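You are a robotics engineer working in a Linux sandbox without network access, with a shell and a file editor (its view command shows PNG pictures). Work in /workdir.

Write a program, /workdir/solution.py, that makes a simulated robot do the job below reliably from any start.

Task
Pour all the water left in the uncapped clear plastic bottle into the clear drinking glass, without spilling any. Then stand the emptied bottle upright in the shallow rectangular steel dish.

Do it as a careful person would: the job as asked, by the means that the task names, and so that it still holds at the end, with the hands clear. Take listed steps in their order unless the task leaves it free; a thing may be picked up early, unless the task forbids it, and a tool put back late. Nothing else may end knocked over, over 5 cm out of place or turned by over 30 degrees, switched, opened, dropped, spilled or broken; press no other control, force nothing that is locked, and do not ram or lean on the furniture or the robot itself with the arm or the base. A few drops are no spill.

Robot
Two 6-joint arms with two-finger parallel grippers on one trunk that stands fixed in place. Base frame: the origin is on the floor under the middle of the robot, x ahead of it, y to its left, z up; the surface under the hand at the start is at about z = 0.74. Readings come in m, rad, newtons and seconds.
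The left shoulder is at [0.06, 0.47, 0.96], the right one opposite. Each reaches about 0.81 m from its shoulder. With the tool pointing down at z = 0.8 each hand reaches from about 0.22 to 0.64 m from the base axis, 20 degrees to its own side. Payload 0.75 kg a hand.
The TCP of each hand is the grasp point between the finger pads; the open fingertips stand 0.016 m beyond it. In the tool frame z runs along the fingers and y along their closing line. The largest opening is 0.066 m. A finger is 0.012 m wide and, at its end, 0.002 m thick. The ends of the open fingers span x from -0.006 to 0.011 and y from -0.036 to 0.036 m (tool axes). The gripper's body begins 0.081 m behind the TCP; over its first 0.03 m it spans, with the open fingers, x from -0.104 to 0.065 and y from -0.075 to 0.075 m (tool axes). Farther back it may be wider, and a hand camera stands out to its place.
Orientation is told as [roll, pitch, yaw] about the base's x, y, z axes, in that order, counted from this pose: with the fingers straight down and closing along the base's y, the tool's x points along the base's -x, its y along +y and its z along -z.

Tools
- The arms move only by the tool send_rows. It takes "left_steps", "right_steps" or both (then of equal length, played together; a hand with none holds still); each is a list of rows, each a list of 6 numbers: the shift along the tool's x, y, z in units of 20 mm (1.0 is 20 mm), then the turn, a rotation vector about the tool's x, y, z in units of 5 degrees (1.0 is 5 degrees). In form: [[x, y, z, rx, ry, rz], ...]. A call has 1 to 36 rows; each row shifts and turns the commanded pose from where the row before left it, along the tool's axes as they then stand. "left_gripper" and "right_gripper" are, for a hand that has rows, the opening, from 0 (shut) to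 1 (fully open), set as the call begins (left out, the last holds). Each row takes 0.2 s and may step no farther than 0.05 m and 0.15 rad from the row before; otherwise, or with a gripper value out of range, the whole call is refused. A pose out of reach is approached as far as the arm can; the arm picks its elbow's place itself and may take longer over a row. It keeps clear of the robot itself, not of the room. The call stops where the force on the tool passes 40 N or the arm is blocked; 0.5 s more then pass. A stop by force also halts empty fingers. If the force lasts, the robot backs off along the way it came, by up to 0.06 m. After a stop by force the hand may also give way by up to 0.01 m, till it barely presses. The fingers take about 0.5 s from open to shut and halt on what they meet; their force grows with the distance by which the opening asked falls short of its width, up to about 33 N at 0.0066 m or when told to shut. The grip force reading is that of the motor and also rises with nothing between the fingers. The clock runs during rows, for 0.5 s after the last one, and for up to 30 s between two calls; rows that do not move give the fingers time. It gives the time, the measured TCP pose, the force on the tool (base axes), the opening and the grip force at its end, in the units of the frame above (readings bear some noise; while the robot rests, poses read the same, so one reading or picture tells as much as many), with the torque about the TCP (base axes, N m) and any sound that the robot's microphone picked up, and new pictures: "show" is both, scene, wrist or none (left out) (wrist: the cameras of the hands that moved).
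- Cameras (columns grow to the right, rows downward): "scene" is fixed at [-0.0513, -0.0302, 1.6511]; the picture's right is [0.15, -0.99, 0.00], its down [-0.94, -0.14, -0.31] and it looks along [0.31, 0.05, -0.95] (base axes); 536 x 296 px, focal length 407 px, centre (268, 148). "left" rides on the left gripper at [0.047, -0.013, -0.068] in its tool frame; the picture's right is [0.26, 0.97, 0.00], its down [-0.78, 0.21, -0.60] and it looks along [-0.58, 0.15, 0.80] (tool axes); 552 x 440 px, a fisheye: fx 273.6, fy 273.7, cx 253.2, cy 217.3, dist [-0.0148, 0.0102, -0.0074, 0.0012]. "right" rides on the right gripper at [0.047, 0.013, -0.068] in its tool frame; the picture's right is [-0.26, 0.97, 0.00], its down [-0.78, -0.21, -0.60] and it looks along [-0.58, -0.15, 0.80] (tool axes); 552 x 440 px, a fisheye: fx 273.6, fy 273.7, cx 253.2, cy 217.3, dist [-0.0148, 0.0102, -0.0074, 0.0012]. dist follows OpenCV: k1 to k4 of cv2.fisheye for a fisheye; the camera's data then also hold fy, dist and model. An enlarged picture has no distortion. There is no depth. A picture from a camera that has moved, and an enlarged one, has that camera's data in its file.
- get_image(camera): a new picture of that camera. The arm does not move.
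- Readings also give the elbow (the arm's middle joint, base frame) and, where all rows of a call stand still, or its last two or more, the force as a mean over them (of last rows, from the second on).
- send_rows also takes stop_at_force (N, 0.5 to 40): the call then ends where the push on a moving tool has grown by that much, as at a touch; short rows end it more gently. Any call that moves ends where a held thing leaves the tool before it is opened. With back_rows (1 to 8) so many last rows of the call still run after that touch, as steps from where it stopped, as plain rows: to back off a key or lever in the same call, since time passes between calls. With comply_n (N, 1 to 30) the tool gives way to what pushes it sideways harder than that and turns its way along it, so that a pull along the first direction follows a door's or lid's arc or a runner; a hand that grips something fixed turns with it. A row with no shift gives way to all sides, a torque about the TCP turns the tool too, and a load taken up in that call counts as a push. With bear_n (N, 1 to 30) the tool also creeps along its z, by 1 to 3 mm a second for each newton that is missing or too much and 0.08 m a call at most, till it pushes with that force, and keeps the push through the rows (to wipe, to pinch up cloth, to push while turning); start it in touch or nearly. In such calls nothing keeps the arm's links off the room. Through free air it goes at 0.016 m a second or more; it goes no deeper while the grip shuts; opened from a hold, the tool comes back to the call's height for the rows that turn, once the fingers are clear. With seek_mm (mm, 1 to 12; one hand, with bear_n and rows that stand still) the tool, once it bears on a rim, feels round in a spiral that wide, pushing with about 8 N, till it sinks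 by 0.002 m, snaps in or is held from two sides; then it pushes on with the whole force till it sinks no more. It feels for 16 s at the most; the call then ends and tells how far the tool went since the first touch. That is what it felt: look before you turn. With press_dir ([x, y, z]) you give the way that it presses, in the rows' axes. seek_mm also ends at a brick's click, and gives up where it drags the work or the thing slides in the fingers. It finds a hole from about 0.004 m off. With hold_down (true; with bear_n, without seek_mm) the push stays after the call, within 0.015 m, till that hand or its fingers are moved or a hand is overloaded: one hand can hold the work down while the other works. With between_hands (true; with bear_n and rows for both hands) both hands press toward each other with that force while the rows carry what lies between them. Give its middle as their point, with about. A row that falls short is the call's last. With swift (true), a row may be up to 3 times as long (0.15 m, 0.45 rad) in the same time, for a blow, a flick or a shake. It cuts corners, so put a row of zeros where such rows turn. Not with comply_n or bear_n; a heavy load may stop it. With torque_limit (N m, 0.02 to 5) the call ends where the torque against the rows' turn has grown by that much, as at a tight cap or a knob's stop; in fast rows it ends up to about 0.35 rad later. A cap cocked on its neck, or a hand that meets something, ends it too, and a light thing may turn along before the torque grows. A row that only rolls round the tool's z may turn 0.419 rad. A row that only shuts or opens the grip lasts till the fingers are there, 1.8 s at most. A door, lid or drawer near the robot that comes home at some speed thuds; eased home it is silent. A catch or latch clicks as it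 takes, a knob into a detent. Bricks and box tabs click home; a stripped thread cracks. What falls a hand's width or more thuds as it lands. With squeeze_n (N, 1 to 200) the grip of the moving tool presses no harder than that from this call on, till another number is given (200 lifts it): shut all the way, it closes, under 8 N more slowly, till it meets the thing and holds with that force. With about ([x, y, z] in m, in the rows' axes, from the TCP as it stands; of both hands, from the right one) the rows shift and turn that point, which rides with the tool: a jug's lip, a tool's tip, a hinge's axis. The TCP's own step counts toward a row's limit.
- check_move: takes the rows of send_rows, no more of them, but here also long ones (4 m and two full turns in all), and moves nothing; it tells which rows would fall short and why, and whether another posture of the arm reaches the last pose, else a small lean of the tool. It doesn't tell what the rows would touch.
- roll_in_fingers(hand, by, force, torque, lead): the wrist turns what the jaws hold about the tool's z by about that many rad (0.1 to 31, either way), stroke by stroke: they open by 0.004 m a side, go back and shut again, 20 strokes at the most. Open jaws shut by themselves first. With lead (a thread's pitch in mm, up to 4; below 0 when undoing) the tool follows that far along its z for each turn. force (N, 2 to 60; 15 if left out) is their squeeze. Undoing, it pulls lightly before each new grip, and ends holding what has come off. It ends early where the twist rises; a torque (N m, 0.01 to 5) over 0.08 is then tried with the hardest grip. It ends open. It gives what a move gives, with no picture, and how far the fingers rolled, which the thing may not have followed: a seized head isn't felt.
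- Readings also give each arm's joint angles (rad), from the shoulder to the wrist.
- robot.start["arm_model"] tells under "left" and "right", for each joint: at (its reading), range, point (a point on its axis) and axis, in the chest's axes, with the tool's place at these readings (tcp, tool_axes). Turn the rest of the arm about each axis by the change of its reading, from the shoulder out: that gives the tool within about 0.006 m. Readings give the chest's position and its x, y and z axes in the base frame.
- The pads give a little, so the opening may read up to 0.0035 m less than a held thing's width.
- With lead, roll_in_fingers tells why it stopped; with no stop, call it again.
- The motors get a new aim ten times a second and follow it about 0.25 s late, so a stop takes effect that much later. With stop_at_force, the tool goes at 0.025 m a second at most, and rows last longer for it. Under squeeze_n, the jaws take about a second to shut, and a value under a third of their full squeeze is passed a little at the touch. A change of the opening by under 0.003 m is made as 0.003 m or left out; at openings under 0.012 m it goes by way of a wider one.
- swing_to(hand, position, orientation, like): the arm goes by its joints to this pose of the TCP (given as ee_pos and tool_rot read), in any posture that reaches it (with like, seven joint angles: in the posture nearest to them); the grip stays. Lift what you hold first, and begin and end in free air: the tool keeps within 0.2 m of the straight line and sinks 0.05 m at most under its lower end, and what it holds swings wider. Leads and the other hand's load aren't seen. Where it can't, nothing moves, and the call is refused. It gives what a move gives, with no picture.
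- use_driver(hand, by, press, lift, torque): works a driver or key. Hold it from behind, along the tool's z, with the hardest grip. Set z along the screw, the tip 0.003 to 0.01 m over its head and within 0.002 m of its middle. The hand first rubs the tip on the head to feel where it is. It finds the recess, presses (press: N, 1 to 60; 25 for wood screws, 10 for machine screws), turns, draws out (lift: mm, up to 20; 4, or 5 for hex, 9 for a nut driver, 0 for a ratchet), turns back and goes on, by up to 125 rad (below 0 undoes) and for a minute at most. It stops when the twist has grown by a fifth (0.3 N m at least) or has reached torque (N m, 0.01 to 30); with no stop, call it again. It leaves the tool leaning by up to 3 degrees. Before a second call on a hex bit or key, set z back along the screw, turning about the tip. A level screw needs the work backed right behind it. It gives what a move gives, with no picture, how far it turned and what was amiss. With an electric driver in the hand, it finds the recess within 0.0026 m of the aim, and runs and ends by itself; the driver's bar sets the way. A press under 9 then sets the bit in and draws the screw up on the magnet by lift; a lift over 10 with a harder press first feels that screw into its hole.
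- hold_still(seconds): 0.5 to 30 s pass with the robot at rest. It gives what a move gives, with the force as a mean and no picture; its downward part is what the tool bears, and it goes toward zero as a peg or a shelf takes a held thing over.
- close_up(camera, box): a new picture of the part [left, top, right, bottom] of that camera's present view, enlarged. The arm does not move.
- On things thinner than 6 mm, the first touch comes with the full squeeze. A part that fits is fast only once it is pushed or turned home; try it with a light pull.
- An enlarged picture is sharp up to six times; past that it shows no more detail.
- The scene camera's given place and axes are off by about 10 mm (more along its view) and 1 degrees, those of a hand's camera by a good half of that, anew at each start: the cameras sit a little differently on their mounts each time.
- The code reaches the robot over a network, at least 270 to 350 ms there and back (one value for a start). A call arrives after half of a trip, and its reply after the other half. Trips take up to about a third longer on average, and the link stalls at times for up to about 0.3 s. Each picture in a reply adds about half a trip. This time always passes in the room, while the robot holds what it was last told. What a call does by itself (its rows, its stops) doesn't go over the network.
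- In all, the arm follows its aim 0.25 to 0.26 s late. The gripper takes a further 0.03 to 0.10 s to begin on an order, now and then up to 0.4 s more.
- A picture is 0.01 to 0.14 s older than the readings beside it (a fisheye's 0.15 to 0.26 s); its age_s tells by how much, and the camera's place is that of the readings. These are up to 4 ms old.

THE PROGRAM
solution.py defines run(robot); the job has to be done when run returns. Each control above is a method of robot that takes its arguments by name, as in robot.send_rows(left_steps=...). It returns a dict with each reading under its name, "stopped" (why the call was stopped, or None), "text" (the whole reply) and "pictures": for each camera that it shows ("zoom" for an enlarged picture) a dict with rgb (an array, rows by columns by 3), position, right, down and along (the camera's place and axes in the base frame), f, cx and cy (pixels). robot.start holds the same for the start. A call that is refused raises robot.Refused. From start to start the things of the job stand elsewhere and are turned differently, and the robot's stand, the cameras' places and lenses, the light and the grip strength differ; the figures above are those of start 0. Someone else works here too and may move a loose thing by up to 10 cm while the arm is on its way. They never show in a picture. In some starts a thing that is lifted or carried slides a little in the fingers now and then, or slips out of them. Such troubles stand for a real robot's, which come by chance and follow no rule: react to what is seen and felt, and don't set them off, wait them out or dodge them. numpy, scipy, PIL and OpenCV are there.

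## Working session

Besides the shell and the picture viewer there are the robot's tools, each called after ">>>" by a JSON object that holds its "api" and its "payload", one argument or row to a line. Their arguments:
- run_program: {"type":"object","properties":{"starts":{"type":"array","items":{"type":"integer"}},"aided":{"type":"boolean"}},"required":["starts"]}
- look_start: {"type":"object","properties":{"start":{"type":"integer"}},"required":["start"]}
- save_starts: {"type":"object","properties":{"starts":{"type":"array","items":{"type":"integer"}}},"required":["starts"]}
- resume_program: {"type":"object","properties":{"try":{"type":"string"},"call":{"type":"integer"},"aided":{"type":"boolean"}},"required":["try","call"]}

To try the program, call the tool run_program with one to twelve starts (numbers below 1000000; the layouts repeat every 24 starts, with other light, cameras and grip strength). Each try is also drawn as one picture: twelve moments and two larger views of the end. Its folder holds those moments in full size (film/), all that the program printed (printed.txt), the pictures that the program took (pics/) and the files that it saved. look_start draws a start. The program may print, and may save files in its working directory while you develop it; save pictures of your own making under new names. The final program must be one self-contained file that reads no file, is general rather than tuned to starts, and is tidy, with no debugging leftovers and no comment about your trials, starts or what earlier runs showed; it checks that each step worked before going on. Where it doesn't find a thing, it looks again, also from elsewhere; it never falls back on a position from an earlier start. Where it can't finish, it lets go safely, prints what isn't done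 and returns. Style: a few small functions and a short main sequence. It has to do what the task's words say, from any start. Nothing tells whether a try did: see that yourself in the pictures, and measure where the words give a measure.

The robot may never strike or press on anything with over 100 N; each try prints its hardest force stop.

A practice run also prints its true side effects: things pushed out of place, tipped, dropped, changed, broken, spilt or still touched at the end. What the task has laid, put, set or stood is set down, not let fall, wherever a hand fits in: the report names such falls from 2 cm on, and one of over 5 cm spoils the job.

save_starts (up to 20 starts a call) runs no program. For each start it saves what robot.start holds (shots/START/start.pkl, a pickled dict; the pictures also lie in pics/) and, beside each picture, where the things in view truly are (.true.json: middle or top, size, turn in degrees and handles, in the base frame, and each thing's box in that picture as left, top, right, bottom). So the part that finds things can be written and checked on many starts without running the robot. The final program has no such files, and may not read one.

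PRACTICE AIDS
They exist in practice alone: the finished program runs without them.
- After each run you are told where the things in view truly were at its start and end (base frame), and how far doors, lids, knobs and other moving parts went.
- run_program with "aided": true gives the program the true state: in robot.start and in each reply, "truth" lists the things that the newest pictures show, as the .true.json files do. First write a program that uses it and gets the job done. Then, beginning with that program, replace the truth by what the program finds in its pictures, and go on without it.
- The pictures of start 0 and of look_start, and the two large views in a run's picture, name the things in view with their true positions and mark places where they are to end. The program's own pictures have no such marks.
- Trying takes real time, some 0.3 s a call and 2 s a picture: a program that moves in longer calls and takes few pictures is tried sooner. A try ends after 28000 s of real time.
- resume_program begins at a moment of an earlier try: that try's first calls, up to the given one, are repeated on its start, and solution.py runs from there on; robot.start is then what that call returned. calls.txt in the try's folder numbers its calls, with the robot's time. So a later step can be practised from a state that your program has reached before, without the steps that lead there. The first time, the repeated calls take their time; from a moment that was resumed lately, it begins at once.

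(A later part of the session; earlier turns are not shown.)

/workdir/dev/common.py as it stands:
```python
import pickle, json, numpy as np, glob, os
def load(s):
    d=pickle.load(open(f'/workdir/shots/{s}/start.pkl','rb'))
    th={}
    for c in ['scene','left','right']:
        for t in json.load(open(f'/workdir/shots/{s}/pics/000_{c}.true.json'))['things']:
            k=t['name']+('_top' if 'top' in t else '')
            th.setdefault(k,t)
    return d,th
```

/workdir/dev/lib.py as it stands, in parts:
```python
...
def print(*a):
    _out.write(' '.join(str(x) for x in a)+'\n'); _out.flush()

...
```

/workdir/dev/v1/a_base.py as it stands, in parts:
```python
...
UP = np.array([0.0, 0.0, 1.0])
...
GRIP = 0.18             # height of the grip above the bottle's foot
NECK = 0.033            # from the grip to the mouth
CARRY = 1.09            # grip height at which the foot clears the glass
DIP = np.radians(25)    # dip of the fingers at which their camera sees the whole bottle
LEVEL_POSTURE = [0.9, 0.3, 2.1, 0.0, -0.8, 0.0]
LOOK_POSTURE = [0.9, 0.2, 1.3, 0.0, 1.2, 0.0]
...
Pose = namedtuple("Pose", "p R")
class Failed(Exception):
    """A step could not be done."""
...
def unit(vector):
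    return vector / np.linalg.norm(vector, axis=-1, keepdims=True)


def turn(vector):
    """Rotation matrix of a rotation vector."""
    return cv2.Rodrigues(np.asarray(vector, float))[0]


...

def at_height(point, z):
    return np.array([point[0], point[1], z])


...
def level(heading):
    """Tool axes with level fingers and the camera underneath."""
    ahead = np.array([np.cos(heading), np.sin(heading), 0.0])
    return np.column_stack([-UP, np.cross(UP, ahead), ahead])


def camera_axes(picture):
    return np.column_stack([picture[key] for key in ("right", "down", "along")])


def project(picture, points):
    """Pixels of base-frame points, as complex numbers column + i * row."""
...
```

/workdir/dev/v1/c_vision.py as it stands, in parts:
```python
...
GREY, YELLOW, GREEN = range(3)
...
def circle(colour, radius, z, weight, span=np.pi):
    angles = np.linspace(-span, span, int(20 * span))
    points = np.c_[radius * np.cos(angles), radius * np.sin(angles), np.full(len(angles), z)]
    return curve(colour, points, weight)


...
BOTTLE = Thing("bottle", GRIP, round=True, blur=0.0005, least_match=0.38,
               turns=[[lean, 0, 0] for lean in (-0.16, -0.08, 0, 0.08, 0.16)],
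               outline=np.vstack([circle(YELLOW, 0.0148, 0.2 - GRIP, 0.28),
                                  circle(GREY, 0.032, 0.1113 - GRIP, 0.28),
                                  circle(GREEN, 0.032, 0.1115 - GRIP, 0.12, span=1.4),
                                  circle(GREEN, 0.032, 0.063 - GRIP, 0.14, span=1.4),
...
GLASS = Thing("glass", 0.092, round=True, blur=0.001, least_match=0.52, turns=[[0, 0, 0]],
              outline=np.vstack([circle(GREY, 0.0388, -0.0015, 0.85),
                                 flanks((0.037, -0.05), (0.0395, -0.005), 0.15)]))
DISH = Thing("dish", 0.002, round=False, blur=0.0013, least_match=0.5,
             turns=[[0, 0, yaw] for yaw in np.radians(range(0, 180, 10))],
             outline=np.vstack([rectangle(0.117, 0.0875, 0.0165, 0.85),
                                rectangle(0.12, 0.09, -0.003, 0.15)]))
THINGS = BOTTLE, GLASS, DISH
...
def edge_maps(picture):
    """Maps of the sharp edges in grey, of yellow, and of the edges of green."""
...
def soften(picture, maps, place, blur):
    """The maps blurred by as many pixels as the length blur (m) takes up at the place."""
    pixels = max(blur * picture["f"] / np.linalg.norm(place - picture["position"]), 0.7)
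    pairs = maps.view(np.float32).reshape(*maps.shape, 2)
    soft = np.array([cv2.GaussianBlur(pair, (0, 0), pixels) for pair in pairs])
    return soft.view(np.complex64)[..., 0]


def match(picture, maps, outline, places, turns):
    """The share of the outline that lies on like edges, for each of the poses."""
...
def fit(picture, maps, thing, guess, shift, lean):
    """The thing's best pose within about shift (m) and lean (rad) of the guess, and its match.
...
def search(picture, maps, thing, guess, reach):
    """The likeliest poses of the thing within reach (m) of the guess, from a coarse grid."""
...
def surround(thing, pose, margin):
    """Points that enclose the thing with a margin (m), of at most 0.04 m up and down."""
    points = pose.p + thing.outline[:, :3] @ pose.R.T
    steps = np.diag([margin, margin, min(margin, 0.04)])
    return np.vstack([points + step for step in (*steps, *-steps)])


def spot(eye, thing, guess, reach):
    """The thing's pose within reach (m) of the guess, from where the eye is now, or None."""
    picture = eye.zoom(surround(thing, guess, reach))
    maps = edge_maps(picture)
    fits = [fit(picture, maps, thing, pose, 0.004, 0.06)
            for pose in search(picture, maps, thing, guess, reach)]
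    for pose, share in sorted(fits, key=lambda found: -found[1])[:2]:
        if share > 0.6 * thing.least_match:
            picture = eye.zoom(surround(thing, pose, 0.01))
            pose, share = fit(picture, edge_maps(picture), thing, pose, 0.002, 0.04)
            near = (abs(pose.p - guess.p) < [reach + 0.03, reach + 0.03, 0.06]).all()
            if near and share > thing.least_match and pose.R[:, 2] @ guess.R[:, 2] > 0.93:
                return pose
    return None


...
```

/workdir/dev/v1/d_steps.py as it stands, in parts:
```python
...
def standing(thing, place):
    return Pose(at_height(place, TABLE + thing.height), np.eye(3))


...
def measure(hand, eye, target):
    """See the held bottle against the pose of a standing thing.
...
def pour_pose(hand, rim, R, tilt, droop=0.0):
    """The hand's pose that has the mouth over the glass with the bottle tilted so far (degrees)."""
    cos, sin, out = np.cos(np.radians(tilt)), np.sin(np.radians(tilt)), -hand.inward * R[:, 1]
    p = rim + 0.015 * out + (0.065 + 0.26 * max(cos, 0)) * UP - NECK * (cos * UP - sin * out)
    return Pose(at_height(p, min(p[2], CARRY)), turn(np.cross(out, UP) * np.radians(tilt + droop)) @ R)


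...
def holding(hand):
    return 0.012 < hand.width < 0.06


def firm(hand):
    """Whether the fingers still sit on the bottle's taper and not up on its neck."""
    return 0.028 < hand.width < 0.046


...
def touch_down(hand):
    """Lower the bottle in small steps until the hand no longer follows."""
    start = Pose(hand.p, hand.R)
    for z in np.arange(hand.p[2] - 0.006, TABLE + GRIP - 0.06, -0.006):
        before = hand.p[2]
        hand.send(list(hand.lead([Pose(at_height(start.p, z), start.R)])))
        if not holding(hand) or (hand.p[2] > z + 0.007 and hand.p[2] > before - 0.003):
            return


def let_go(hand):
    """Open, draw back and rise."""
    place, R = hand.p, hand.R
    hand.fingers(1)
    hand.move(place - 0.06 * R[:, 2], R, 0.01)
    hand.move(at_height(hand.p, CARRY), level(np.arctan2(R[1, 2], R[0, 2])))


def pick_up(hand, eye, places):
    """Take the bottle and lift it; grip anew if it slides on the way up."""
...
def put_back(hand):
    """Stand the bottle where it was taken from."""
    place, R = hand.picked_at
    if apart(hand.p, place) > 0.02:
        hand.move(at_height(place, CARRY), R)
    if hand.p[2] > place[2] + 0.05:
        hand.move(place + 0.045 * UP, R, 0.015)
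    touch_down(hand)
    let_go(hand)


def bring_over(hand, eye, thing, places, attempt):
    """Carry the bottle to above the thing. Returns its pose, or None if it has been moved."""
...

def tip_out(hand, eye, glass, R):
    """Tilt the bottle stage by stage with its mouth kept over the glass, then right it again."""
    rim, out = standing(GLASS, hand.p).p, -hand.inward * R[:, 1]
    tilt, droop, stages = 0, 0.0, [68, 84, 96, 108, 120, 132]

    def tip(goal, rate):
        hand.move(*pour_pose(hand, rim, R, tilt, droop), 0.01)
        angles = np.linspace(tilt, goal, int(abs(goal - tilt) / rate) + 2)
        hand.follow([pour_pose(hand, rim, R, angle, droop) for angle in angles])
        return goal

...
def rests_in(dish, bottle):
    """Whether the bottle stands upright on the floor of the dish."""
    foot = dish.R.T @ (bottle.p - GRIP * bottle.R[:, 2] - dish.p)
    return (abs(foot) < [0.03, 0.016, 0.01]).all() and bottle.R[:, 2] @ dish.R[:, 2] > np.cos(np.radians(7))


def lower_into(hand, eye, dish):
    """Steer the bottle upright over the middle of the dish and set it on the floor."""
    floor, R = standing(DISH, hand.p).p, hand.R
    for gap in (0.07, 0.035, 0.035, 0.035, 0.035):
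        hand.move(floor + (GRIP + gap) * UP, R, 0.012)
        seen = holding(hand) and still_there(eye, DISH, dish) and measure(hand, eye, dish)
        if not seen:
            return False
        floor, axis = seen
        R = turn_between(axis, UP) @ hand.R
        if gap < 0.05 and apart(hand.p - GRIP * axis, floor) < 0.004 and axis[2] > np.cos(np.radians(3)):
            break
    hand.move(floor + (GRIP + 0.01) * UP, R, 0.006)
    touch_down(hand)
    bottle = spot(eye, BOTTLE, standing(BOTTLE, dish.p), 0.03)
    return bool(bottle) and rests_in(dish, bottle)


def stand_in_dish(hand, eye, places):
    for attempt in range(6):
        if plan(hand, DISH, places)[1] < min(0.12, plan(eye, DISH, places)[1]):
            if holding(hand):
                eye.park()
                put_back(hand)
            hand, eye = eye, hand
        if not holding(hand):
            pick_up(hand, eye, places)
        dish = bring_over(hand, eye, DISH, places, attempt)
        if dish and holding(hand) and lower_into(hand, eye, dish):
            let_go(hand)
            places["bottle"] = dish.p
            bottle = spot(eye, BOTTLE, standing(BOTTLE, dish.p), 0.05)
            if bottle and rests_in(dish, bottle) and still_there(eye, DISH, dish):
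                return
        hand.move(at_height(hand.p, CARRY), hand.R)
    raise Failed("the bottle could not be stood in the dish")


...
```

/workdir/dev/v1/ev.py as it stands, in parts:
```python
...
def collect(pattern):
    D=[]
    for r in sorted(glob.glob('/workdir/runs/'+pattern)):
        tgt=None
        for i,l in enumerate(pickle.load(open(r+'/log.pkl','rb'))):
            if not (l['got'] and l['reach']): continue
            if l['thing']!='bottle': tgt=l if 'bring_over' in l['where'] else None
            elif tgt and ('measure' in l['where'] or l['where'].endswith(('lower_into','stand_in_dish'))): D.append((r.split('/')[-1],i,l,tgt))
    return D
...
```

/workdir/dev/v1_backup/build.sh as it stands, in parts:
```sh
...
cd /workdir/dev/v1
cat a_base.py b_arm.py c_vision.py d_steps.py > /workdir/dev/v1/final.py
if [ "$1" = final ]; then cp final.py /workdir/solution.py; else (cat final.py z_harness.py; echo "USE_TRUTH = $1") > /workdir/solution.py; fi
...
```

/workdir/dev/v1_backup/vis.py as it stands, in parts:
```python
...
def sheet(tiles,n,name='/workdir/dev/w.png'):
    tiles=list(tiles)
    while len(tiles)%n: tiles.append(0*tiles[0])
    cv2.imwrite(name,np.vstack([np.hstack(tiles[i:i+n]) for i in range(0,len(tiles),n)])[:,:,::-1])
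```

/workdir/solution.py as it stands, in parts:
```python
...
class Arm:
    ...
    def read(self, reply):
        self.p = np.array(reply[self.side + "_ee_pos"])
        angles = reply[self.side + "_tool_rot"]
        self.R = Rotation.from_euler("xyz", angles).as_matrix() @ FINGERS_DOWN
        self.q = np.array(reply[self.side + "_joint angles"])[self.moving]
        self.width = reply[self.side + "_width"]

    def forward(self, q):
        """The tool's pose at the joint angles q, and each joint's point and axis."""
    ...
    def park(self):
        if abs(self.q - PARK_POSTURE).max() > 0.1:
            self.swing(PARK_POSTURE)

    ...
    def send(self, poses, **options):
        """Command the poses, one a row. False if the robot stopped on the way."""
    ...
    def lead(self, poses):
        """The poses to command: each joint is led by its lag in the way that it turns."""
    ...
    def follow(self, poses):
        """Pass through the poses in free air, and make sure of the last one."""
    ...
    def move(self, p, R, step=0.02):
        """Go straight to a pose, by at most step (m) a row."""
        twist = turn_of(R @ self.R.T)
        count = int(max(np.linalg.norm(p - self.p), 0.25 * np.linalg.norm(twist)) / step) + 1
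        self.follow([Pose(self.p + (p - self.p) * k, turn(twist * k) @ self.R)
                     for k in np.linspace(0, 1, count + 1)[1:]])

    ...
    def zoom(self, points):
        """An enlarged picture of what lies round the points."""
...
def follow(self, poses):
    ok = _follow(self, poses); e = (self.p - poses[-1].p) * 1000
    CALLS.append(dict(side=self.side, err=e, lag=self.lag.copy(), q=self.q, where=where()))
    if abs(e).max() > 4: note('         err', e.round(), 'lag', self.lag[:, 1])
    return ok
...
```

```bash
cd /workdir; grep -v "spot\|still\|err \|survey" runs/012_start14/out.txt | cut -c1-150 | sed -n 1,75p; grep -n "lower_into\|stand_in" runs/012_start17/out.txt | cut -c1-200
```

```text
  37.2 r pour/pick_up/find/watch/swing          [ 0.319 -0.198  1.125] w 0.0659  [0.304, 0.041, 0.846] 0 0.74 
  43.8 l pour/pick_up/swing                     [0.298 0.162 1.091] w 0.0659  [0.304, 0.041, 0.846] 0 0.74 
  45.4 l pour/pick_up/fingers                   [0.298 0.162 1.09 ] w 0.0659  [0.304, 0.041, 0.846] 0 0.74 
  48.8 l pour/pick_up/close_in                  [0.297 0.162 0.919] w 0.0659  [0.304, 0.041, 0.846] 0 0.74 
  54.0 l pour/pick_up/close_in                  [0.32  0.121 0.923] w 0.0659  [0.304, 0.041, 0.846] 0 0.74 
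  59.5 l pour/pick_up/close_in                  [0.318 0.1   0.922] w 0.0659  [0.304, 0.041, 0.846] 0 0.74 
  61.8 l pour/pick_up/close_in                  [0.314 0.045 0.924] w 0.0659  [0.304, 0.041, 0.846] 0 0.74 
  63.6 l pour/pick_up/clasp/fingers             [0.315 0.044 0.923] w 0.0344  [0.304, 0.041, 0.847] 0 0.74 
  65.5 l pour/pick_up                           [0.314 0.044 0.958] w 0.0344  [0.304, 0.04, 0.881] 1 0.773 
  67.7 l pour/pick_up                           [0.314 0.044 1.002] w 0.0 stopped in row 4 (left hand): the held thing left the tool; the commanded po
  69.3 l pour/pick_up/put_back                  [0.315 0.043 0.978] w 0.0  [0.3, 0.042, 0.846] 0 0.74 
  70.6 l pour/pick_up/put_back                  [0.315 0.044 0.972] w 0.0  [0.3, 0.042, 0.846] 0 0.739 
  71.9 l pour/pick_up/put_back/touch_down       [0.316 0.044 0.97 ] w 0.0  [0.301, 0.042, 0.845] 0 0.738 
  73.5 l pour/pick_up/put_back/let_go/fingers   [0.317 0.045 0.971] w 0.0659  [0.284, 0.044, 0.847] 9 0.737 
  75.8 l pour/pick_up/put_back/let_go           [0.317 0.105 0.974] w 0.0659  [0.301, 0.043, 0.846] 0 0.74 
  77.1 l pour/pick_up/put_back/let_go           [0.316 0.105 0.965] w 0.0659  [0.301, 0.043, 0.846] 0 0.74 
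  79.5 l pour/pick_up/put_back/let_go           [0.316 0.106 1.093] w 0.0659  [0.301, 0.043, 0.846] 0 0.74 
  80.7 r pour/pick_up/find/watch/swing          [ 0.294 -0.203  1.131] w 0.0659  [0.301, 0.043, 0.846] 0 0.74 
  85.0 l pour/pick_up/swing                     [0.294 0.162 1.084] w 0.0659  [0.301, 0.043, 0.846] 0 0.74 
  86.7 l pour/pick_up/fingers                   [0.293 0.163 1.083] w 0.0659  [0.301, 0.043, 0.846] 0 0.74 
  90.2 l pour/pick_up/close_in                  [0.295 0.166 0.914] w 0.0659  [0.301, 0.043, 0.846] 0 0.74 
  91.5 l pour/pick_up/close_in                  [0.293 0.165 0.919] w 0.0659  [0.301, 0.043, 0.846] 0 0.74 
  96.6 l pour/pick_up/close_in                  [0.317 0.121 0.924] w 0.0659  [0.301, 0.043, 0.846] 0 0.74 
 101.9 l pour/pick_up/close_in                  [0.314 0.101 0.923] w 0.0659  [0.301, 0.043, 0.846] 0 0.74 
 104.2 l pour/pick_up/close_in                  [0.31  0.047 0.922] w 0.0659  [0.301, 0.043, 0.846] 0 0.74 
 106.0 l pour/pick_up/clasp/fingers             [0.311 0.046 0.922] w 0.0352  [0.3, 0.042, 0.847] 0 0.74 
 108.6 l pour/pick_up                           [0.311 0.046 0.959] w 0.0207 stopped in row 5 (left hand): the held thing left the tool; the commanded
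 109.8 l pour/pick_up/put_back/touch_down       [0.311 0.046 0.96 ] w 0.0207  [0.299, 0.044, 0.848] 1 0.74 
 111.1 l pour/pick_up/put_back/touch_down       [0.311 0.046 0.959] w 0.0204  [0.299, 0.044, 0.847] 1 0.739 
 112.7 l pour/pick_up/put_back/let_go/fingers   [0.311 0.046 0.959] w 0.0659  [0.297, 0.043, 0.846] 0 0.74 
 115.1 l pour/pick_up/put_back/let_go           [0.317 0.106 0.963] w 0.0659  [0.297, 0.043, 0.846] 0 0.74 
 116.4 l pour/pick_up/put_back/let_go           [0.313 0.107 0.959] w 0.0659  [0.297, 0.043, 0.846] 0 0.74 
 118.8 l pour/pick_up/put_back/let_go           [0.315 0.108 1.093] w 0.0659  [0.297, 0.043, 0.846] 0 0.74 
 119.9 r pour/pick_up/find/watch/swing          [ 0.289 -0.203  1.129] w 0.0659  [0.297, 0.043, 0.846] 0 0.74 
 124.2 l pour/pick_up/swing                     [0.29  0.162 1.081] w 0.0659  [0.297, 0.043, 0.846] 0 0.74 
 125.8 l pour/pick_up/fingers                   [0.288 0.163 1.08 ] w 0.0659  [0.297, 0.043, 0.846] 0 0.74 
 129.0 l pour/pick_up/close_in                  [0.29  0.165 0.918] w 0.0659  [0.297, 0.043, 0.846] 0 0.74 
 133.8 l pour/pick_up/close_in                  [0.314 0.122 0.924] w 0.0659  [0.297, 0.043, 0.846] 0 0.74 
 139.2 l pour/pick_up/close_in                  [0.311 0.101 0.923] w 0.0659  [0.297, 0.043, 0.846] 0 0.74 
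 141.4 l pour/pick_up/close_in                  [0.307 0.047 0.923] w 0.0659  [0.297, 0.043, 0.846] 0 0.74 
 143.3 l pour/pick_up/clasp/fingers             [0.308 0.046 0.922] w 0.0352  [0.297, 0.042, 0.847] 0 0.74 
 145.2 l pour/pick_up                           [0.308 0.045 0.957] w 0.0211  [0.297, 0.044, 0.853] 1 0.745 
 146.5 l pour/pick_up/put_back/touch_down       [0.308 0.046 0.951] w 0.0211  [0.296, 0.045, 0.847] 1 0.74 
 147.8 l pour/pick_up/put_back/touch_down       [0.308 0.046 0.951] w 0.0211  [0.296, 0.045, 0.847] 1 0.74 
 149.1 l pour/pick_up/put_back/touch_down       [0.31  0.044 0.951] w 0.0211  [0.297, 0.043, 0.847] 2 0.739 
 150.8 l pour/pick_up/put_back/let_go/fingers   [0.31  0.043 0.946] w 0.0659  [0.295, 0.045, 0.846] 0 0.74 
 153.2 l pour/pick_up/put_back/let_go           [0.312 0.103 0.951] w 0.0659  [0.295, 0.045, 0.846] 0 0.74 
 155.6 l pour/pick_up/put_back/let_go           [0.313 0.105 1.089] w 0.0659  [0.295, 0.045, 0.846] 0 0.74 
 156.7 r pour/pick_up/find/watch/swing          [ 0.285 -0.203  1.129] w 0.0659  [0.295, 0.045, 0.846] 0 0.74 
 161.2 l pour/pick_up/swing                     [0.289 0.165 1.093] w 0.0659  [0.295, 0.045, 0.846] 0 0.74 
 162.8 l pour/pick_up/fingers                   [0.288 0.166 1.093] w 0.0659  [0.295, 0.045, 0.846] 0 0.74 
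 166.3 l pour/pick_up/close_in                  [0.287 0.167 0.919] w 0.0659  [0.295, 0.045, 0.846] 0 0.74 
 171.4 l pour/pick_up/close_in                  [0.313 0.123 0.923] w 0.0659  [0.295, 0.045, 0.846] 0 0.74 
 176.9 l pour/pick_up/close_in                  [0.309 0.102 0.922] w 0.0659  [0.295, 0.045, 0.846] 0 0.74 
 179.2 l pour/pick_up/close_in                  [0.304 0.048 0.924] w 0.0659  [0.295, 0.045, 0.846] 0 0.74 
 181.2 l pour/pick_up/clasp/fingers             [0.304 0.047 0.923] w 0.0344  [0.294, 0.044, 0.847] 0 0.74 
 183.1 l pour/pick_up                           [0.304 0.046 0.96 ] w 0.0344  [0.294, 0.044, 0.882] 0 0.776 
 186.3 l pour/pick_up                           [0.303 0.047 1.089] w 0.0344  [0.297, 0.044, 1.01] 1 0.902 
 188.3 r pour/bring_over/park/swing             [ 0.537 -0.421  1.201] w 0.0659  [0.297, 0.044, 1.011] 1 0.904 
 190.8 l pour/bring_over                        [0.244 0.174 1.095] w 0.0314  [0.24, 0.175, 1.011] 2 0.904 
 192.9 r pour/bring_over/find/watch/swing       [ 0.247 -0.062  1.179] w 0.0659  [0.24, 0.176, 1.011] 2 0.903 
 196.4 l pour/tip_out/tip                       [0.259 0.173 1.09 ] w 0.0314  [0.253, 0.175, 1.006] 2 0.898 
 201.3 l pour/tip_out/tip                       [0.29  0.168 0.979] w 0.0314  [0.349, 0.155, 0.944] 66 0.867 
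 206.5 l pour/tip_out/tip                       [0.283 0.18  0.976] w 0.0314  [0.343, 0.167, 0.941] 66 0.864 
 208.0 l pour/tip_out/tip                       [0.281 0.181 0.978] w 0.0314  [0.341, 0.168, 0.943] 67 0.866 
 213.0 l pour/tip_out/tip                       [0.279 0.176 0.981] w 0.0314  [0.339, 0.164, 0.945] 66 0.867 
 216.4 l pour/tip_out/tip                       [0.284 0.175 0.921] w 0.0307  [0.348, 0.16, 0.904] 79 0.846 
 221.4 l pour/tip_out/tip                       [0.284 0.181 0.913] w 0.0307  [0.349, 0.166, 0.901] 82 0.85 
 225.9 l pour/tip_out/tip                       [0.283 0.183 0.891] w 0.0307  [0.348, 0.167, 0.895] 94 0.851 
 231.2 l pour/tip_out/tip                       [0.283 0.186 0.888] w 0.0307  [0.348, 0.17, 0.896] 96 0.847 
 235.6 l pour/tip_out/tip                       [0.282 0.187 0.892] w 0.0303  [0.343, 0.173, 0.914] 107 0.847 
 240.6 l pour/tip_out/tip                       [0.282 0.182 0.901] w 0.0303  [0.343, 0.167, 0.926] 111 0.854 
 245.1 l pour/tip_out/tip                       [0.282 0.181 0.906] w 0.0303  [0.334, 0.167, 0.946] 123 0.857 
 250.4 l pour/tip_out/tip                       [0.28  0.182 0.904] w 0.0303  [0.335, 0.167, 0.941] 120 0.856 
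 253.5 l pour/tip_out/tip                       [0.276 0.183 0.91 ] w 0.03  [0.322, 0.17, 0.959] 132 0.861 
70: 169.7 r stand_in_dish/bring_over/park/swing    [ 0.54  -0.422  1.199] w 0.0661  [0.353, 0.307, 1.015] 3 0.906 
71: 176.5 l stand_in_dish/bring_over               [ 0.281 -0.245  1.083] w 0.0371  [0.282, -0.238, 1.011] 2 0.904 
72: 177.8 l stand_in_dish/bring_over               [ 0.28  -0.246  1.085] w 0.0371  [0.282, -0.239, 1.013] 2 0.906 
74: 180.5 r stand_in_dish/bring_over/find/watch/swing [ 0.28  -0.481  1.132] w 0.0661  [0.282, -0.239, 1.015] 2 0.907 
75:   spot 26 stand_in_dish/bring_over/find right dish [ 0.279 -0.251  0.711] [0.049 0.062 0.997] off [-0.026 -0.016 -0.031] [0.66 0.66 0.4  0.34 0.71] 2.5s
76: 186.6 l stand_in_dish/lower_into               [ 0.28  -0.248  0.994] w 0.0371  [0.279, -0.241, 0.92] 2 0.813 
77:   still 27 stand_in_dish/lower_into dish 0.66 
78:   spot 28 stand_in_dish/lower_into/measure right bottle [ 0.264 -0.245  0.968] [0.034 0.03  0.999] off [-0.016 -0.007 -0.025] [0.69 0.64 0.67 0.62 0.67] 2.5s
79: 192.6 l stand_in_dish/lower_into               [ 0.31  -0.235  0.95 ] w 0.0371  [0.307, -0.23, 0.876] 0 0.769 
80:   still 29 stand_in_dish/lower_into dish 0.50 
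81:   spot 30 stand_in_dish/lower_into/measure right bottle [ 0.293 -0.238  0.924] [0.055 0.059 0.997] off [-0.018 -0.012 -0.025] [0.67 0.63 0.65 0.63 0.68] 2.4s
82: 198.4 l stand_in_dish/lower_into               [ 0.31  -0.234  0.93 ] w 0.0371  [0.307, -0.229, 0.856] 0 0.749 
83: 199.6 l stand_in_dish/lower_into/touch_down    [ 0.31  -0.234  0.924] w 0.0371  [0.307, -0.229, 0.85] 1 0.743 
84: 200.8 l stand_in_dish/lower_into/touch_down    [ 0.309 -0.235  0.924] w 0.0371  [0.306, -0.23, 0.85] 1 0.743 
85: 202.1 l stand_in_dish/lower_into/touch_down    [ 0.309 -0.236  0.924] w 0.0371  [0.306, -0.231, 0.85] 1 0.743 
86:   spot 31 stand_in_dish/lower_into right bottle [ 0.29  -0.241  0.897] [0.041 0.051 0.998] off [-0.019 -0.014 -0.027] [0.7  0.65 0.7  0.3  0.7 ] 2.2s
87: 206.9 l stand_in_dish/let_go/fingers           [ 0.308 -0.236  0.921] w 0.0661  [0.307, -0.23, 0.849] 0 0.743 
88: 209.4 l stand_in_dish/let_go                   [ 0.301 -0.175  0.905] w 0.0661  [0.31, -0.217, 0.849] 0 0.743 
89: 210.6 l stand_in_dish/let_go                   [ 0.304 -0.175  0.921] w 0.0661  [0.31, -0.217, 0.849] 0 0.743 
90: 213.5 l stand_in_dish/let_go                   [ 0.303 -0.174  1.09 ] w 0.0661  [0.31, -0.217, 0.849] 0 0.743 
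91:   spot 32 stand_in_dish right bottle [ 0.294 -0.23   0.899] [0.052 0.054 0.997] off [-0.02  -0.017 -0.024] [0.64 0.6  0.6  0.63 0.67] 2.1s
92:   still 33 stand_in_dish dish 0.58 
```

```bash
cd /workdir/dev/v1; cat > t18.py <<'E'
from vis import *
import glob
tiles=[]
for r in sorted(glob.glob('/workdir/runs/012*'))[:4]:
    L=pickle.load(open(r+'/log.pkl','rb'))
    a=[l for l in L if 'tip_out/measure' in l['where']][-1]; b=[l for l in L if l['thing']=='bottle' and l['where']=='stand_in_dish'][-1]; c=[l for l in L if 'pick_up/find' in l['where']][0]
    for l,k,h in ((c,0,-0.14),(a,-1,-0.03),(b,0,-0.14)):
        pic=l['pics'][k]; P=Pose(*l['got']); z=project(pic,P.p+h*P.R[:,2]); s=0.07*pic['f']/np.linalg.norm(P.p-pic['position'])*1.2
        kk=380/(2*s); M=np.array([[kk,0,190-kk*z.real],[0,kk,190-kk*z.imag]]); tiles.append(cv2.warpAffine(np.ascontiguousarray(pic['rgb']),M,(380,380),flags=cv2.INTER_CUBIC))
sheet([tiles[j*3+i] for i in range(3) for j in range(4)],4)
E
python t18.py
```

```text
(no output)
```

View /workdir/dev/w.png

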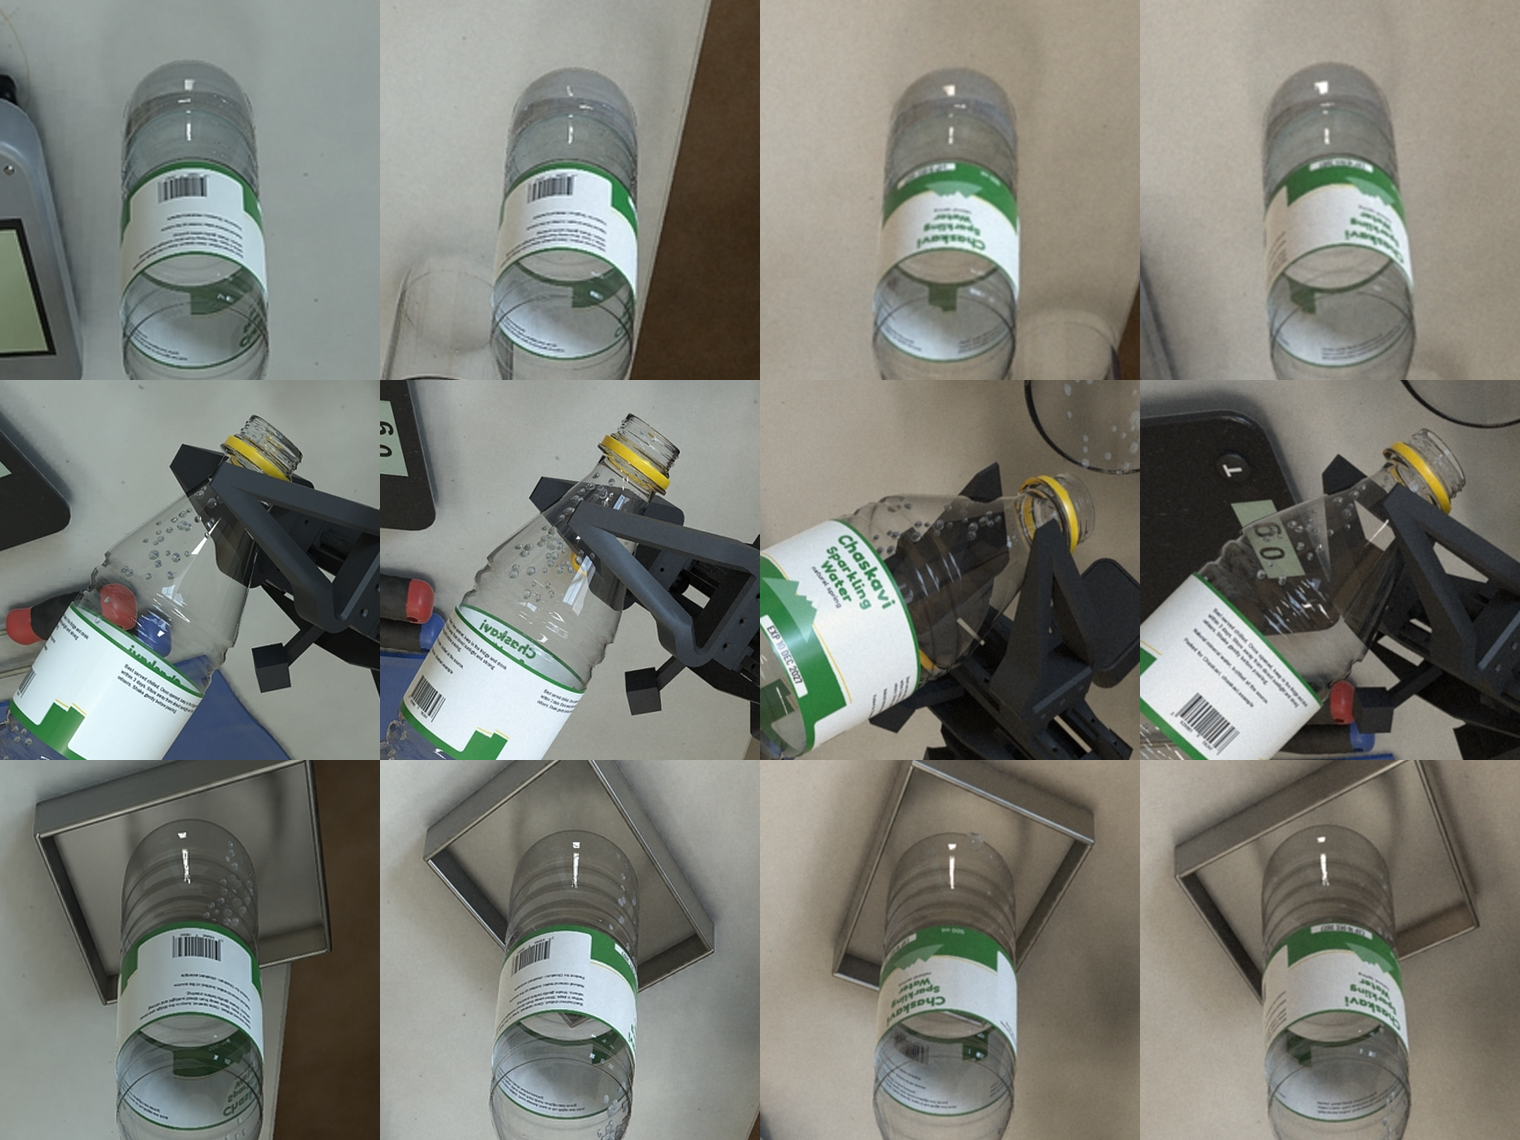

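```bash
cd /workdir/dev/v1; cat > t19.py <<'E'
from vis import *
import glob
TH={t.name:t for t in THINGS}
out={}
for r in sorted(glob.glob('/workdir/runs/'+sys.argv[1]+'*')):
    for i,l in enumerate(pickle.load(open(r+'/log.pkl','rb'))):
        if not l['reach']: continue
        t=TH[l['thing']]; n=len(l['pics'])-1
        for k in range(n):
            pic=l['pics'][1+k]; P,s=l['fits'][len(l['fits'])-n+k]; P=Pose(*P)
            good=bool(l['got']) and k==n-1
            soft=soften(pic,edge_maps(pic),P.p,t.blur); o=t.outline
            parts=[match(pic,soft,o[m],P.p[None],P.R[None])[0] if m.any() else 0 for m in (o[:,6]==GREY,o[:,6]==YELLOW,o[:,6]==GREEN,o[:,6]!=YELLOW)]
            out.setdefault((t.name,good),[]).append([s,*parts,int(r.split('start')[-1]),i,np.linalg.norm(P.p-l['true'][0]) if l['true'] else -1])
for k,v in sorted(out.items()):
    v=np.array(v); print(k,len(v),'min',v[:,:5].min(0).round(2),'max',v[:,:5].max(0).round(2))
    print(v[np.argsort(v[:,0]*(1 if k[1] else -1))[:(6 if k[0]=='bottle' else 3)]].round(2))
E
python t19.py 012
```

```text
('bottle', False) 24 min [ 0.34  0.63  0.   -0.    0.47] max [0.58 0.81 0.54 0.57 0.61]
[[ 0.58  0.63  0.54  0.57  0.61 20.    0.    0.02]
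 [ 0.38  0.81  0.    0.    0.52 18.    0.    0.37]
 [ 0.38  0.81  0.   -0.    0.52 18.    0.    0.37]
 [ 0.37  0.81  0.   -0.    0.52 16.    0.    0.34]
 [ 0.37  0.81  0.    0.    0.52 16.    0.    0.34]
 [ 0.37  0.8   0.    0.    0.51  8.    3.    0.32]]
('bottle', True) 160 min [0.44 0.37 0.25 0.35 0.46] max [0.78 0.74 1.   0.79 0.71]
[[ 0.44  0.48  0.41  0.42  0.46 20.   10.    0.02]
 [ 0.46  0.53  0.44  0.37  0.47 14.   21.    0.01]
 [ 0.46  0.54  0.44  0.36  0.47 14.   17.    0.01]
 [ 0.47  0.57  0.41  0.38  0.5  16.    9.    0.03]
 [ 0.47  0.56  0.45  0.36  0.48 14.   13.    0.01]
 [ 0.49  0.57  0.44  0.38  0.5  14.    9.    0.01]]
('dish', False) 47 min [0.23 0.23 0.   0.   0.23] max [0.71 0.71 0.   0.   0.71]
[[ 0.71  0.71  0.    0.    0.71 20.    5.    0.04]
 [ 0.66  0.66  0.    0.    0.66 18.    5.    0.03]
 [ 0.46  0.46  0.    0.    0.46  9.    5.    0.11]]
('dish', True) 20 min [0.58 0.58 0.   0.   0.58] max [0.74 0.74 0.   0.   0.74]
[[ 0.58  0.58  0.    0.    0.58  9.    6.    0.06]
 [ 0.62  0.62  0.    0.    0.62 15.    7.    0.01]
 [ 0.63  0.63  0.    0.    0.63 10.    5.    0.01]]
('glass', False) 2 min [0.24 0.26 0.   0.   0.26] max [0.71 0.72 0.   0.   0.72]
[[0.71 0.72 0.   0.   0.72 9.   1.   0.04]
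 [0.24 0.26 0.   0.   0.26 9.   1.   0.13]]
('glass', True) 20 min [0.63 0.63 0.   0.   0.63] max [0.75 0.75 0.   0.   0.75]
[[ 0.63  0.63  0.    0.    0.63 14.   22.    0.03]
 [ 0.64  0.63  0.    0.    0.63 14.    1.    0.02]
 [ 0.7   0.7   0.    0.    0.7  17.    1.    0.01]]
```

```bash
cd /workdir/dev/v1; cp -r ../v1 ../v1_backup2; python - <<'E'
import re
def sub(f,a,b):
    s=open(f).read(); assert s.count(a)==1,(f,a,s.count(a)); open(f,'w').write(s.replace(a,b))
c='c_vision.py'; d='d_steps.py'
sub(c,"circle(GREY, 0.0388, -0.0015, 0.85)","circle(GREY, 0.039, -0.0015, 0.85)")
s=open(c).read(); i=s.index('def spot(')
open(c,'w').write(s[:i]+'''def shows(picture, thing, pose):
    """Whether the picture bears out each colour of the thing's outline at this pose."""
    maps, colours = soften(picture, edge_maps(picture), pose.p, thing.blur), thing.outline[:, 6]
    return all(match(picture, maps, thing.outline[colours == colour], pose.p[None], pose.R[None])[0]
               > thing.least_match / 2 for colour in set(colours))


def spot(eye, thing, guess, reach):
    """The thing's pose within reach (m) of the guess, from where the eye is now, or None."""
    picture = eye.zoom(surround(thing, guess, reach))
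    maps = edge_maps(picture)
    fits = [fit(picture, maps, thing, pose, 0.004, 0.06)
            for pose in search(picture, maps, thing, guess, reach)]
    for pose, share in sorted(fits, key=lambda found: -found[1])[:2]:
        if share > 0.6 * thing.least_match:
            close = eye.zoom(surround(thing, pose, 0.01))
            pose, share = fit(close, edge_maps(close), thing, pose, 0.002, 0.04)
            near = (abs(pose.p - guess.p) < [reach + 0.03, reach + 0.03, 0.07]).all()
            aligned = pose.R[:, 2] @ guess.R[:, 2] > np.cos(np.radians(25))
            if near and aligned and share > thing.least_match and shows(close, thing, pose):
                return pose
    return None


def still_there(eye, thing, pose):
    """Whether the thing is where the eye, unmoved since, has seen it."""
    return shows(eye.zoom(surround(thing, pose, 0.01)), thing, pose)
''')
sub(d,'''    """The hand's pose that has the mouth over the glass with the bottle tilted so far (degrees)."""
    cos, sin, out = np.cos(np.radians(tilt)), np.sin(np.radians(tilt)), -hand.inward * R[:, 1]
    p = rim + 0.015 * out + (0.065 + 0.26 * max(cos, 0)) * UP - NECK * (cos * UP - sin * out)
    return Pose(at_height(p, min(p[2], CARRY)), turn(np.cross(out, UP) * np.radians(tilt + droop)) @ R)
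''','''    """The hand's pose from which the bottle, tilted so far (degrees), pours into the glass.

    The mouth stays short of the rim's middle, as the stream arcs forward.
    """
    cos, sin, out = np.cos(np.radians(tilt)), np.sin(np.radians(tilt)), -hand.inward * R[:, 1]
    mouth = rim + (0.026 + 0.014 * cos) * out + (0.065 + 0.26 * max(cos, 0)) * UP
    grip = mouth - NECK * (cos * UP - sin * out)
    roll = turn(np.cross(out, UP) * np.radians(tilt + droop))
    return Pose(at_height(grip, min(grip[2], CARRY)), roll @ R)
''')
sub(d,'''        before = hand.p[2]
        hand.send(list(hand.lead([Pose(at_height(start.p, z), start.R)])))
        if not holding(hand) or (hand.p[2] > z + 0.007 and hand.p[2] > before - 0.003):
            return
''','''        before = hand.p[2]
        if holding(hand):
            hand.send(list(hand.lead([Pose(at_height(start.p, z), start.R)])))
        if hand.p[2] > max(z + 0.007, before - 0.003):
            return
''')
sub(d,'''    hand.move(place - 0.06 * R[:, 2], R, 0.01)
    hand.move(at_height(hand.p, CARRY), level(np.arctan2(R[1, 2], R[0, 2])))
''','''    hand.move(place - 0.06 * R[:, 2] + 0.04 * UP, R, 0.01)
    hand.move(at_height(hand.p, CARRY), levelled(R))
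''')
sub(d,'''    """Stand the bottle where it was taken from."""''','''    """Stand the bottle, if it is still held, where it was taken from."""''')
sub(d,"    if hand.p[2] > place[2] + 0.05:","    if holding(hand) and hand.p[2] > place[2] + 0.05:")
s=open(d).read(); i=s.index('def tip_out('); j=s.index('def lower_into(')
open(d,'w').write(s[:i]+'''def tip(hand, rim, R, droop, tilt, goal, rate):
    """Tilt the bottle over the glass from one angle to another, by rate degrees a row."""
    hand.move(*pour_pose(hand, rim, R, tilt, droop), 0.01)
    angles = np.linspace(tilt, goal, int(abs(goal - tilt) / rate) + 2)
    hand.follow([pour_pose(hand, rim, R, angle, droop) for angle in angles])


def tip_out(hand, eye, glass):
    """Tilt the bottle stage by stage, aiming anew at each, and right it. True if it is emptied."""
    R, rim, sight = levelled(hand.R), standing(GLASS, hand.p).p, unit(glass.p - eye.p)
    stages, tilt, droop, ranges = list(POUR_STAGES), 0.0, 0.0, []
    try:
        for _ in range(len(stages) + 5):
            stage, first = stages[0], len(stages) == len(POUR_STAGES)
            tip(hand, rim, R, droop, tilt, *stage)
            tilt, aimed_at = stage[0], rim
            if not (holding(hand) and still_there(eye, GLASS, glass)):
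                return False
            seen = measure(hand, eye, glass)
            if seen:
                rim, axis = seen
                ranges.append(rim @ sight)      # one picture tells the range least well
                rim = rim + (np.mean(ranges[-5:]) - ranges[-1]) * sight
                roll = tilt + droop
                droop = np.clip(roll - np.degrees(np.arccos(axis[2])), -10, 15)
                tilt = roll - droop
            elif first:
                return False
            if tilt > EMPTY_TILT:
                hand.robot.hold_still(seconds=2)
                return True
            if len(stages) > 1 and not (first and np.linalg.norm(rim - aimed_at) > 0.01):
                stages.pop(0)
        return False
    finally:
        tip(hand, rim, R, droop, tilt, 0, 4)


def pour(hand, eye, places):
    for attempt in range(8):
        if not holding(hand):
            pick_up(hand, eye, places)
        glass = bring_over(hand, eye, GLASS, places, attempt)
        if holding(hand) and not firm(hand) and attempt < 3:
            eye.park()
            put_back(hand)
        elif glass and holding(hand) and tip_out(hand, eye, glass):
            return
    raise Failed("the bottle could not be kept over the glass")


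def stands_in(eye, dish):
    """Whether the eye sees the bottle upright on the floor of the dish."""
    bottle = spot(eye, BOTTLE, standing(BOTTLE, dish.p), 0.04)
    if not (bottle and still_there(eye, DISH, dish)):
        return False
    foot = dish.R.T @ (bottle.p - GRIP * bottle.R[:, 2] - dish.p)
    upright = bottle.R[:, 2] @ dish.R[:, 2] > np.cos(np.radians(6))
    return upright and (abs(foot) < [0.03, 0.016, 0.012]).all()


'''+s[j:])
sub(d,'''    bottle = spot(eye, BOTTLE, standing(BOTTLE, dish.p), 0.03)
    return bool(bottle) and rests_in(dish, bottle)
''','''    return stands_in(eye, dish)
''')
sub(d,'''            bottle = spot(eye, BOTTLE, standing(BOTTLE, dish.p), 0.05)
            if bottle and rests_in(dish, bottle) and still_there(eye, DISH, dish):
''','''            if stands_in(eye, dish):
''')
a='a_base.py'
sub(a,'''LEVEL_POSTURE =''','''EMPTY_TILT = 129        # degrees of tilt by which the bottle has drained
POUR_STAGES = ((68, 4), (80, 1.5), (88, 1), (95, 0.4), (100, 0.3), (106, 0.3), (114, 0.5),
               (123, 1), (134, 1))      # tilt to reach, and degrees a row on the way
LEVEL_POSTURE =''')
sub(a,'''def camera_axes(''','''def levelled(R):
    """The level tool axes with the same heading as R."""
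    return level(np.arctan2(R[1, 2], R[0, 2]))


def camera_axes(''')
E
grep -n "rests_in" *.py | grep -v final; cat build.sh; ./build.sh False; python -c "import ast;ast.parse(open('/workdir/solution.py').read())"; sed -i "s/l\['where'\].endswith(('lower_into','stand_in_dish'))/l['where'].endswith('stands_in')/" ev.py
```

```text
#!/bin/bash
cd /workdir/dev/v1
cat a_base.py b_arm.py c_vision.py d_steps.py > /workdir/dev/v1/final.py
if [ "$1" = final ]; then cp final.py /workdir/solution.py; else (cat final.py z_harness.py; echo "USE_TRUTH = $1") > /workdir/solution.py; fi
python -m py_compile /workdir/solution.py; rm -rf /workdir/__pycache__
```

```bash
cd /workdir/dev/v1; python - <<'E'
d='d_steps.py'
s=open(d).read(); i=s.index('def tip('); j=s.index('def pour(')
open(d,'w').write(s[:i]+'''def tip(hand, rim, R, droop, goal, rate):
    """Bring the bottle over the glass to the tilt goal (degrees), by rate degrees a row."""
    tilt = tilt_of(-hand.R[:, 0]) - droop
    hand.move(*pour_pose(hand, rim, R, tilt, droop), 0.01)
    angles = np.linspace(tilt, goal, int(abs(goal - tilt) / rate) + 2)
    hand.follow([pour_pose(hand, rim, R, angle, droop) for angle in angles])


def tip_out(hand, eye, glass):
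    """Tilt the bottle stage by stage, aiming anew at each, and right it. True if it is emptied."""
    R, rim, sight = levelled(hand.R), standing(GLASS, hand.p).p, unit(glass.p - eye.p)
    stage, droop, ranges = 0, 0.0, []
    try:
        for _ in range(len(POUR_STAGES) + 5):
            tip(hand, rim, R, droop, *POUR_STAGES[stage])
            if not (holding(hand) and still_there(eye, GLASS, glass)):
                return False
            aimed_at, roll, seen = rim, tilt_of(-hand.R[:, 0]), measure(hand, eye, glass)
            if seen:
                ranges.append(seen[0] @ sight)      # what one picture tells least well
                rim = seen[0] + (np.mean(ranges[-5:]) - ranges[-1]) * sight
                droop = np.clip(roll - tilt_of(seen[1]), -10, 15)
            elif stage == 0:
                return False
            if roll - droop > EMPTY_TILT:
                hand.robot.hold_still(seconds=2)
                return True
            if stage > 0 or np.linalg.norm(rim - aimed_at) < 0.01:
                stage = min(stage + 1, len(POUR_STAGES) - 1)
        return False
    finally:
        tip(hand, rim, R, droop, 0, 4)


'''+s[j:])
a='a_base.py'; s=open(a).read()
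s=s.replace('''def at_height(''','''def tilt_of(axis):
    """Degrees between the axis and the vertical."""
    return np.degrees(np.arccos(np.clip(axis[2], -1, 1)))


def at_height(''')
open(a,'w').write(s)
s=open(d).read()
s=s.replace("axis[2] > np.cos(np.radians(3))","tilt_of(axis) < 3").replace('''    upright = bottle.R[:, 2] @ dish.R[:, 2] > np.cos(np.radians(6))
    return upright and (abs(foot) < [0.03, 0.016, 0.012]).all()''','''    return tilt_of(dish.R.T @ bottle.R[:, 2]) < 6 and (abs(foot) < [0.03, 0.016, 0.012]).all()''')
open(d,'w').write(s)
c='c_vision.py'; s=open(c).read()
s=s.replace("aligned = pose.R[:, 2] @ guess.R[:, 2] > np.cos(np.radians(25))","aligned = tilt_of(guess.R.T @ pose.R[:, 2]) < 25")
open(c,'w').write(s)
r='rep.py'; s=open(r).read()
s=s.replace("    b=L[-1]","""    bs=[l['truth']['water bottle']['centre'] for l in L if l['truth'].get('water bottle') and ('survey' in l['where'] or 'pour/pick_up' in l['where'])]
    for u,v in zip(bs,bs[1:]):
        if np.linalg.norm(np.subtract(u,v))>0.015: ev.append(f'MOVED bottle {u}>{v}')
    b=L[-1]""")
open(r,'w').write(s)
E
./build.sh False
```

```text
(no output)
```

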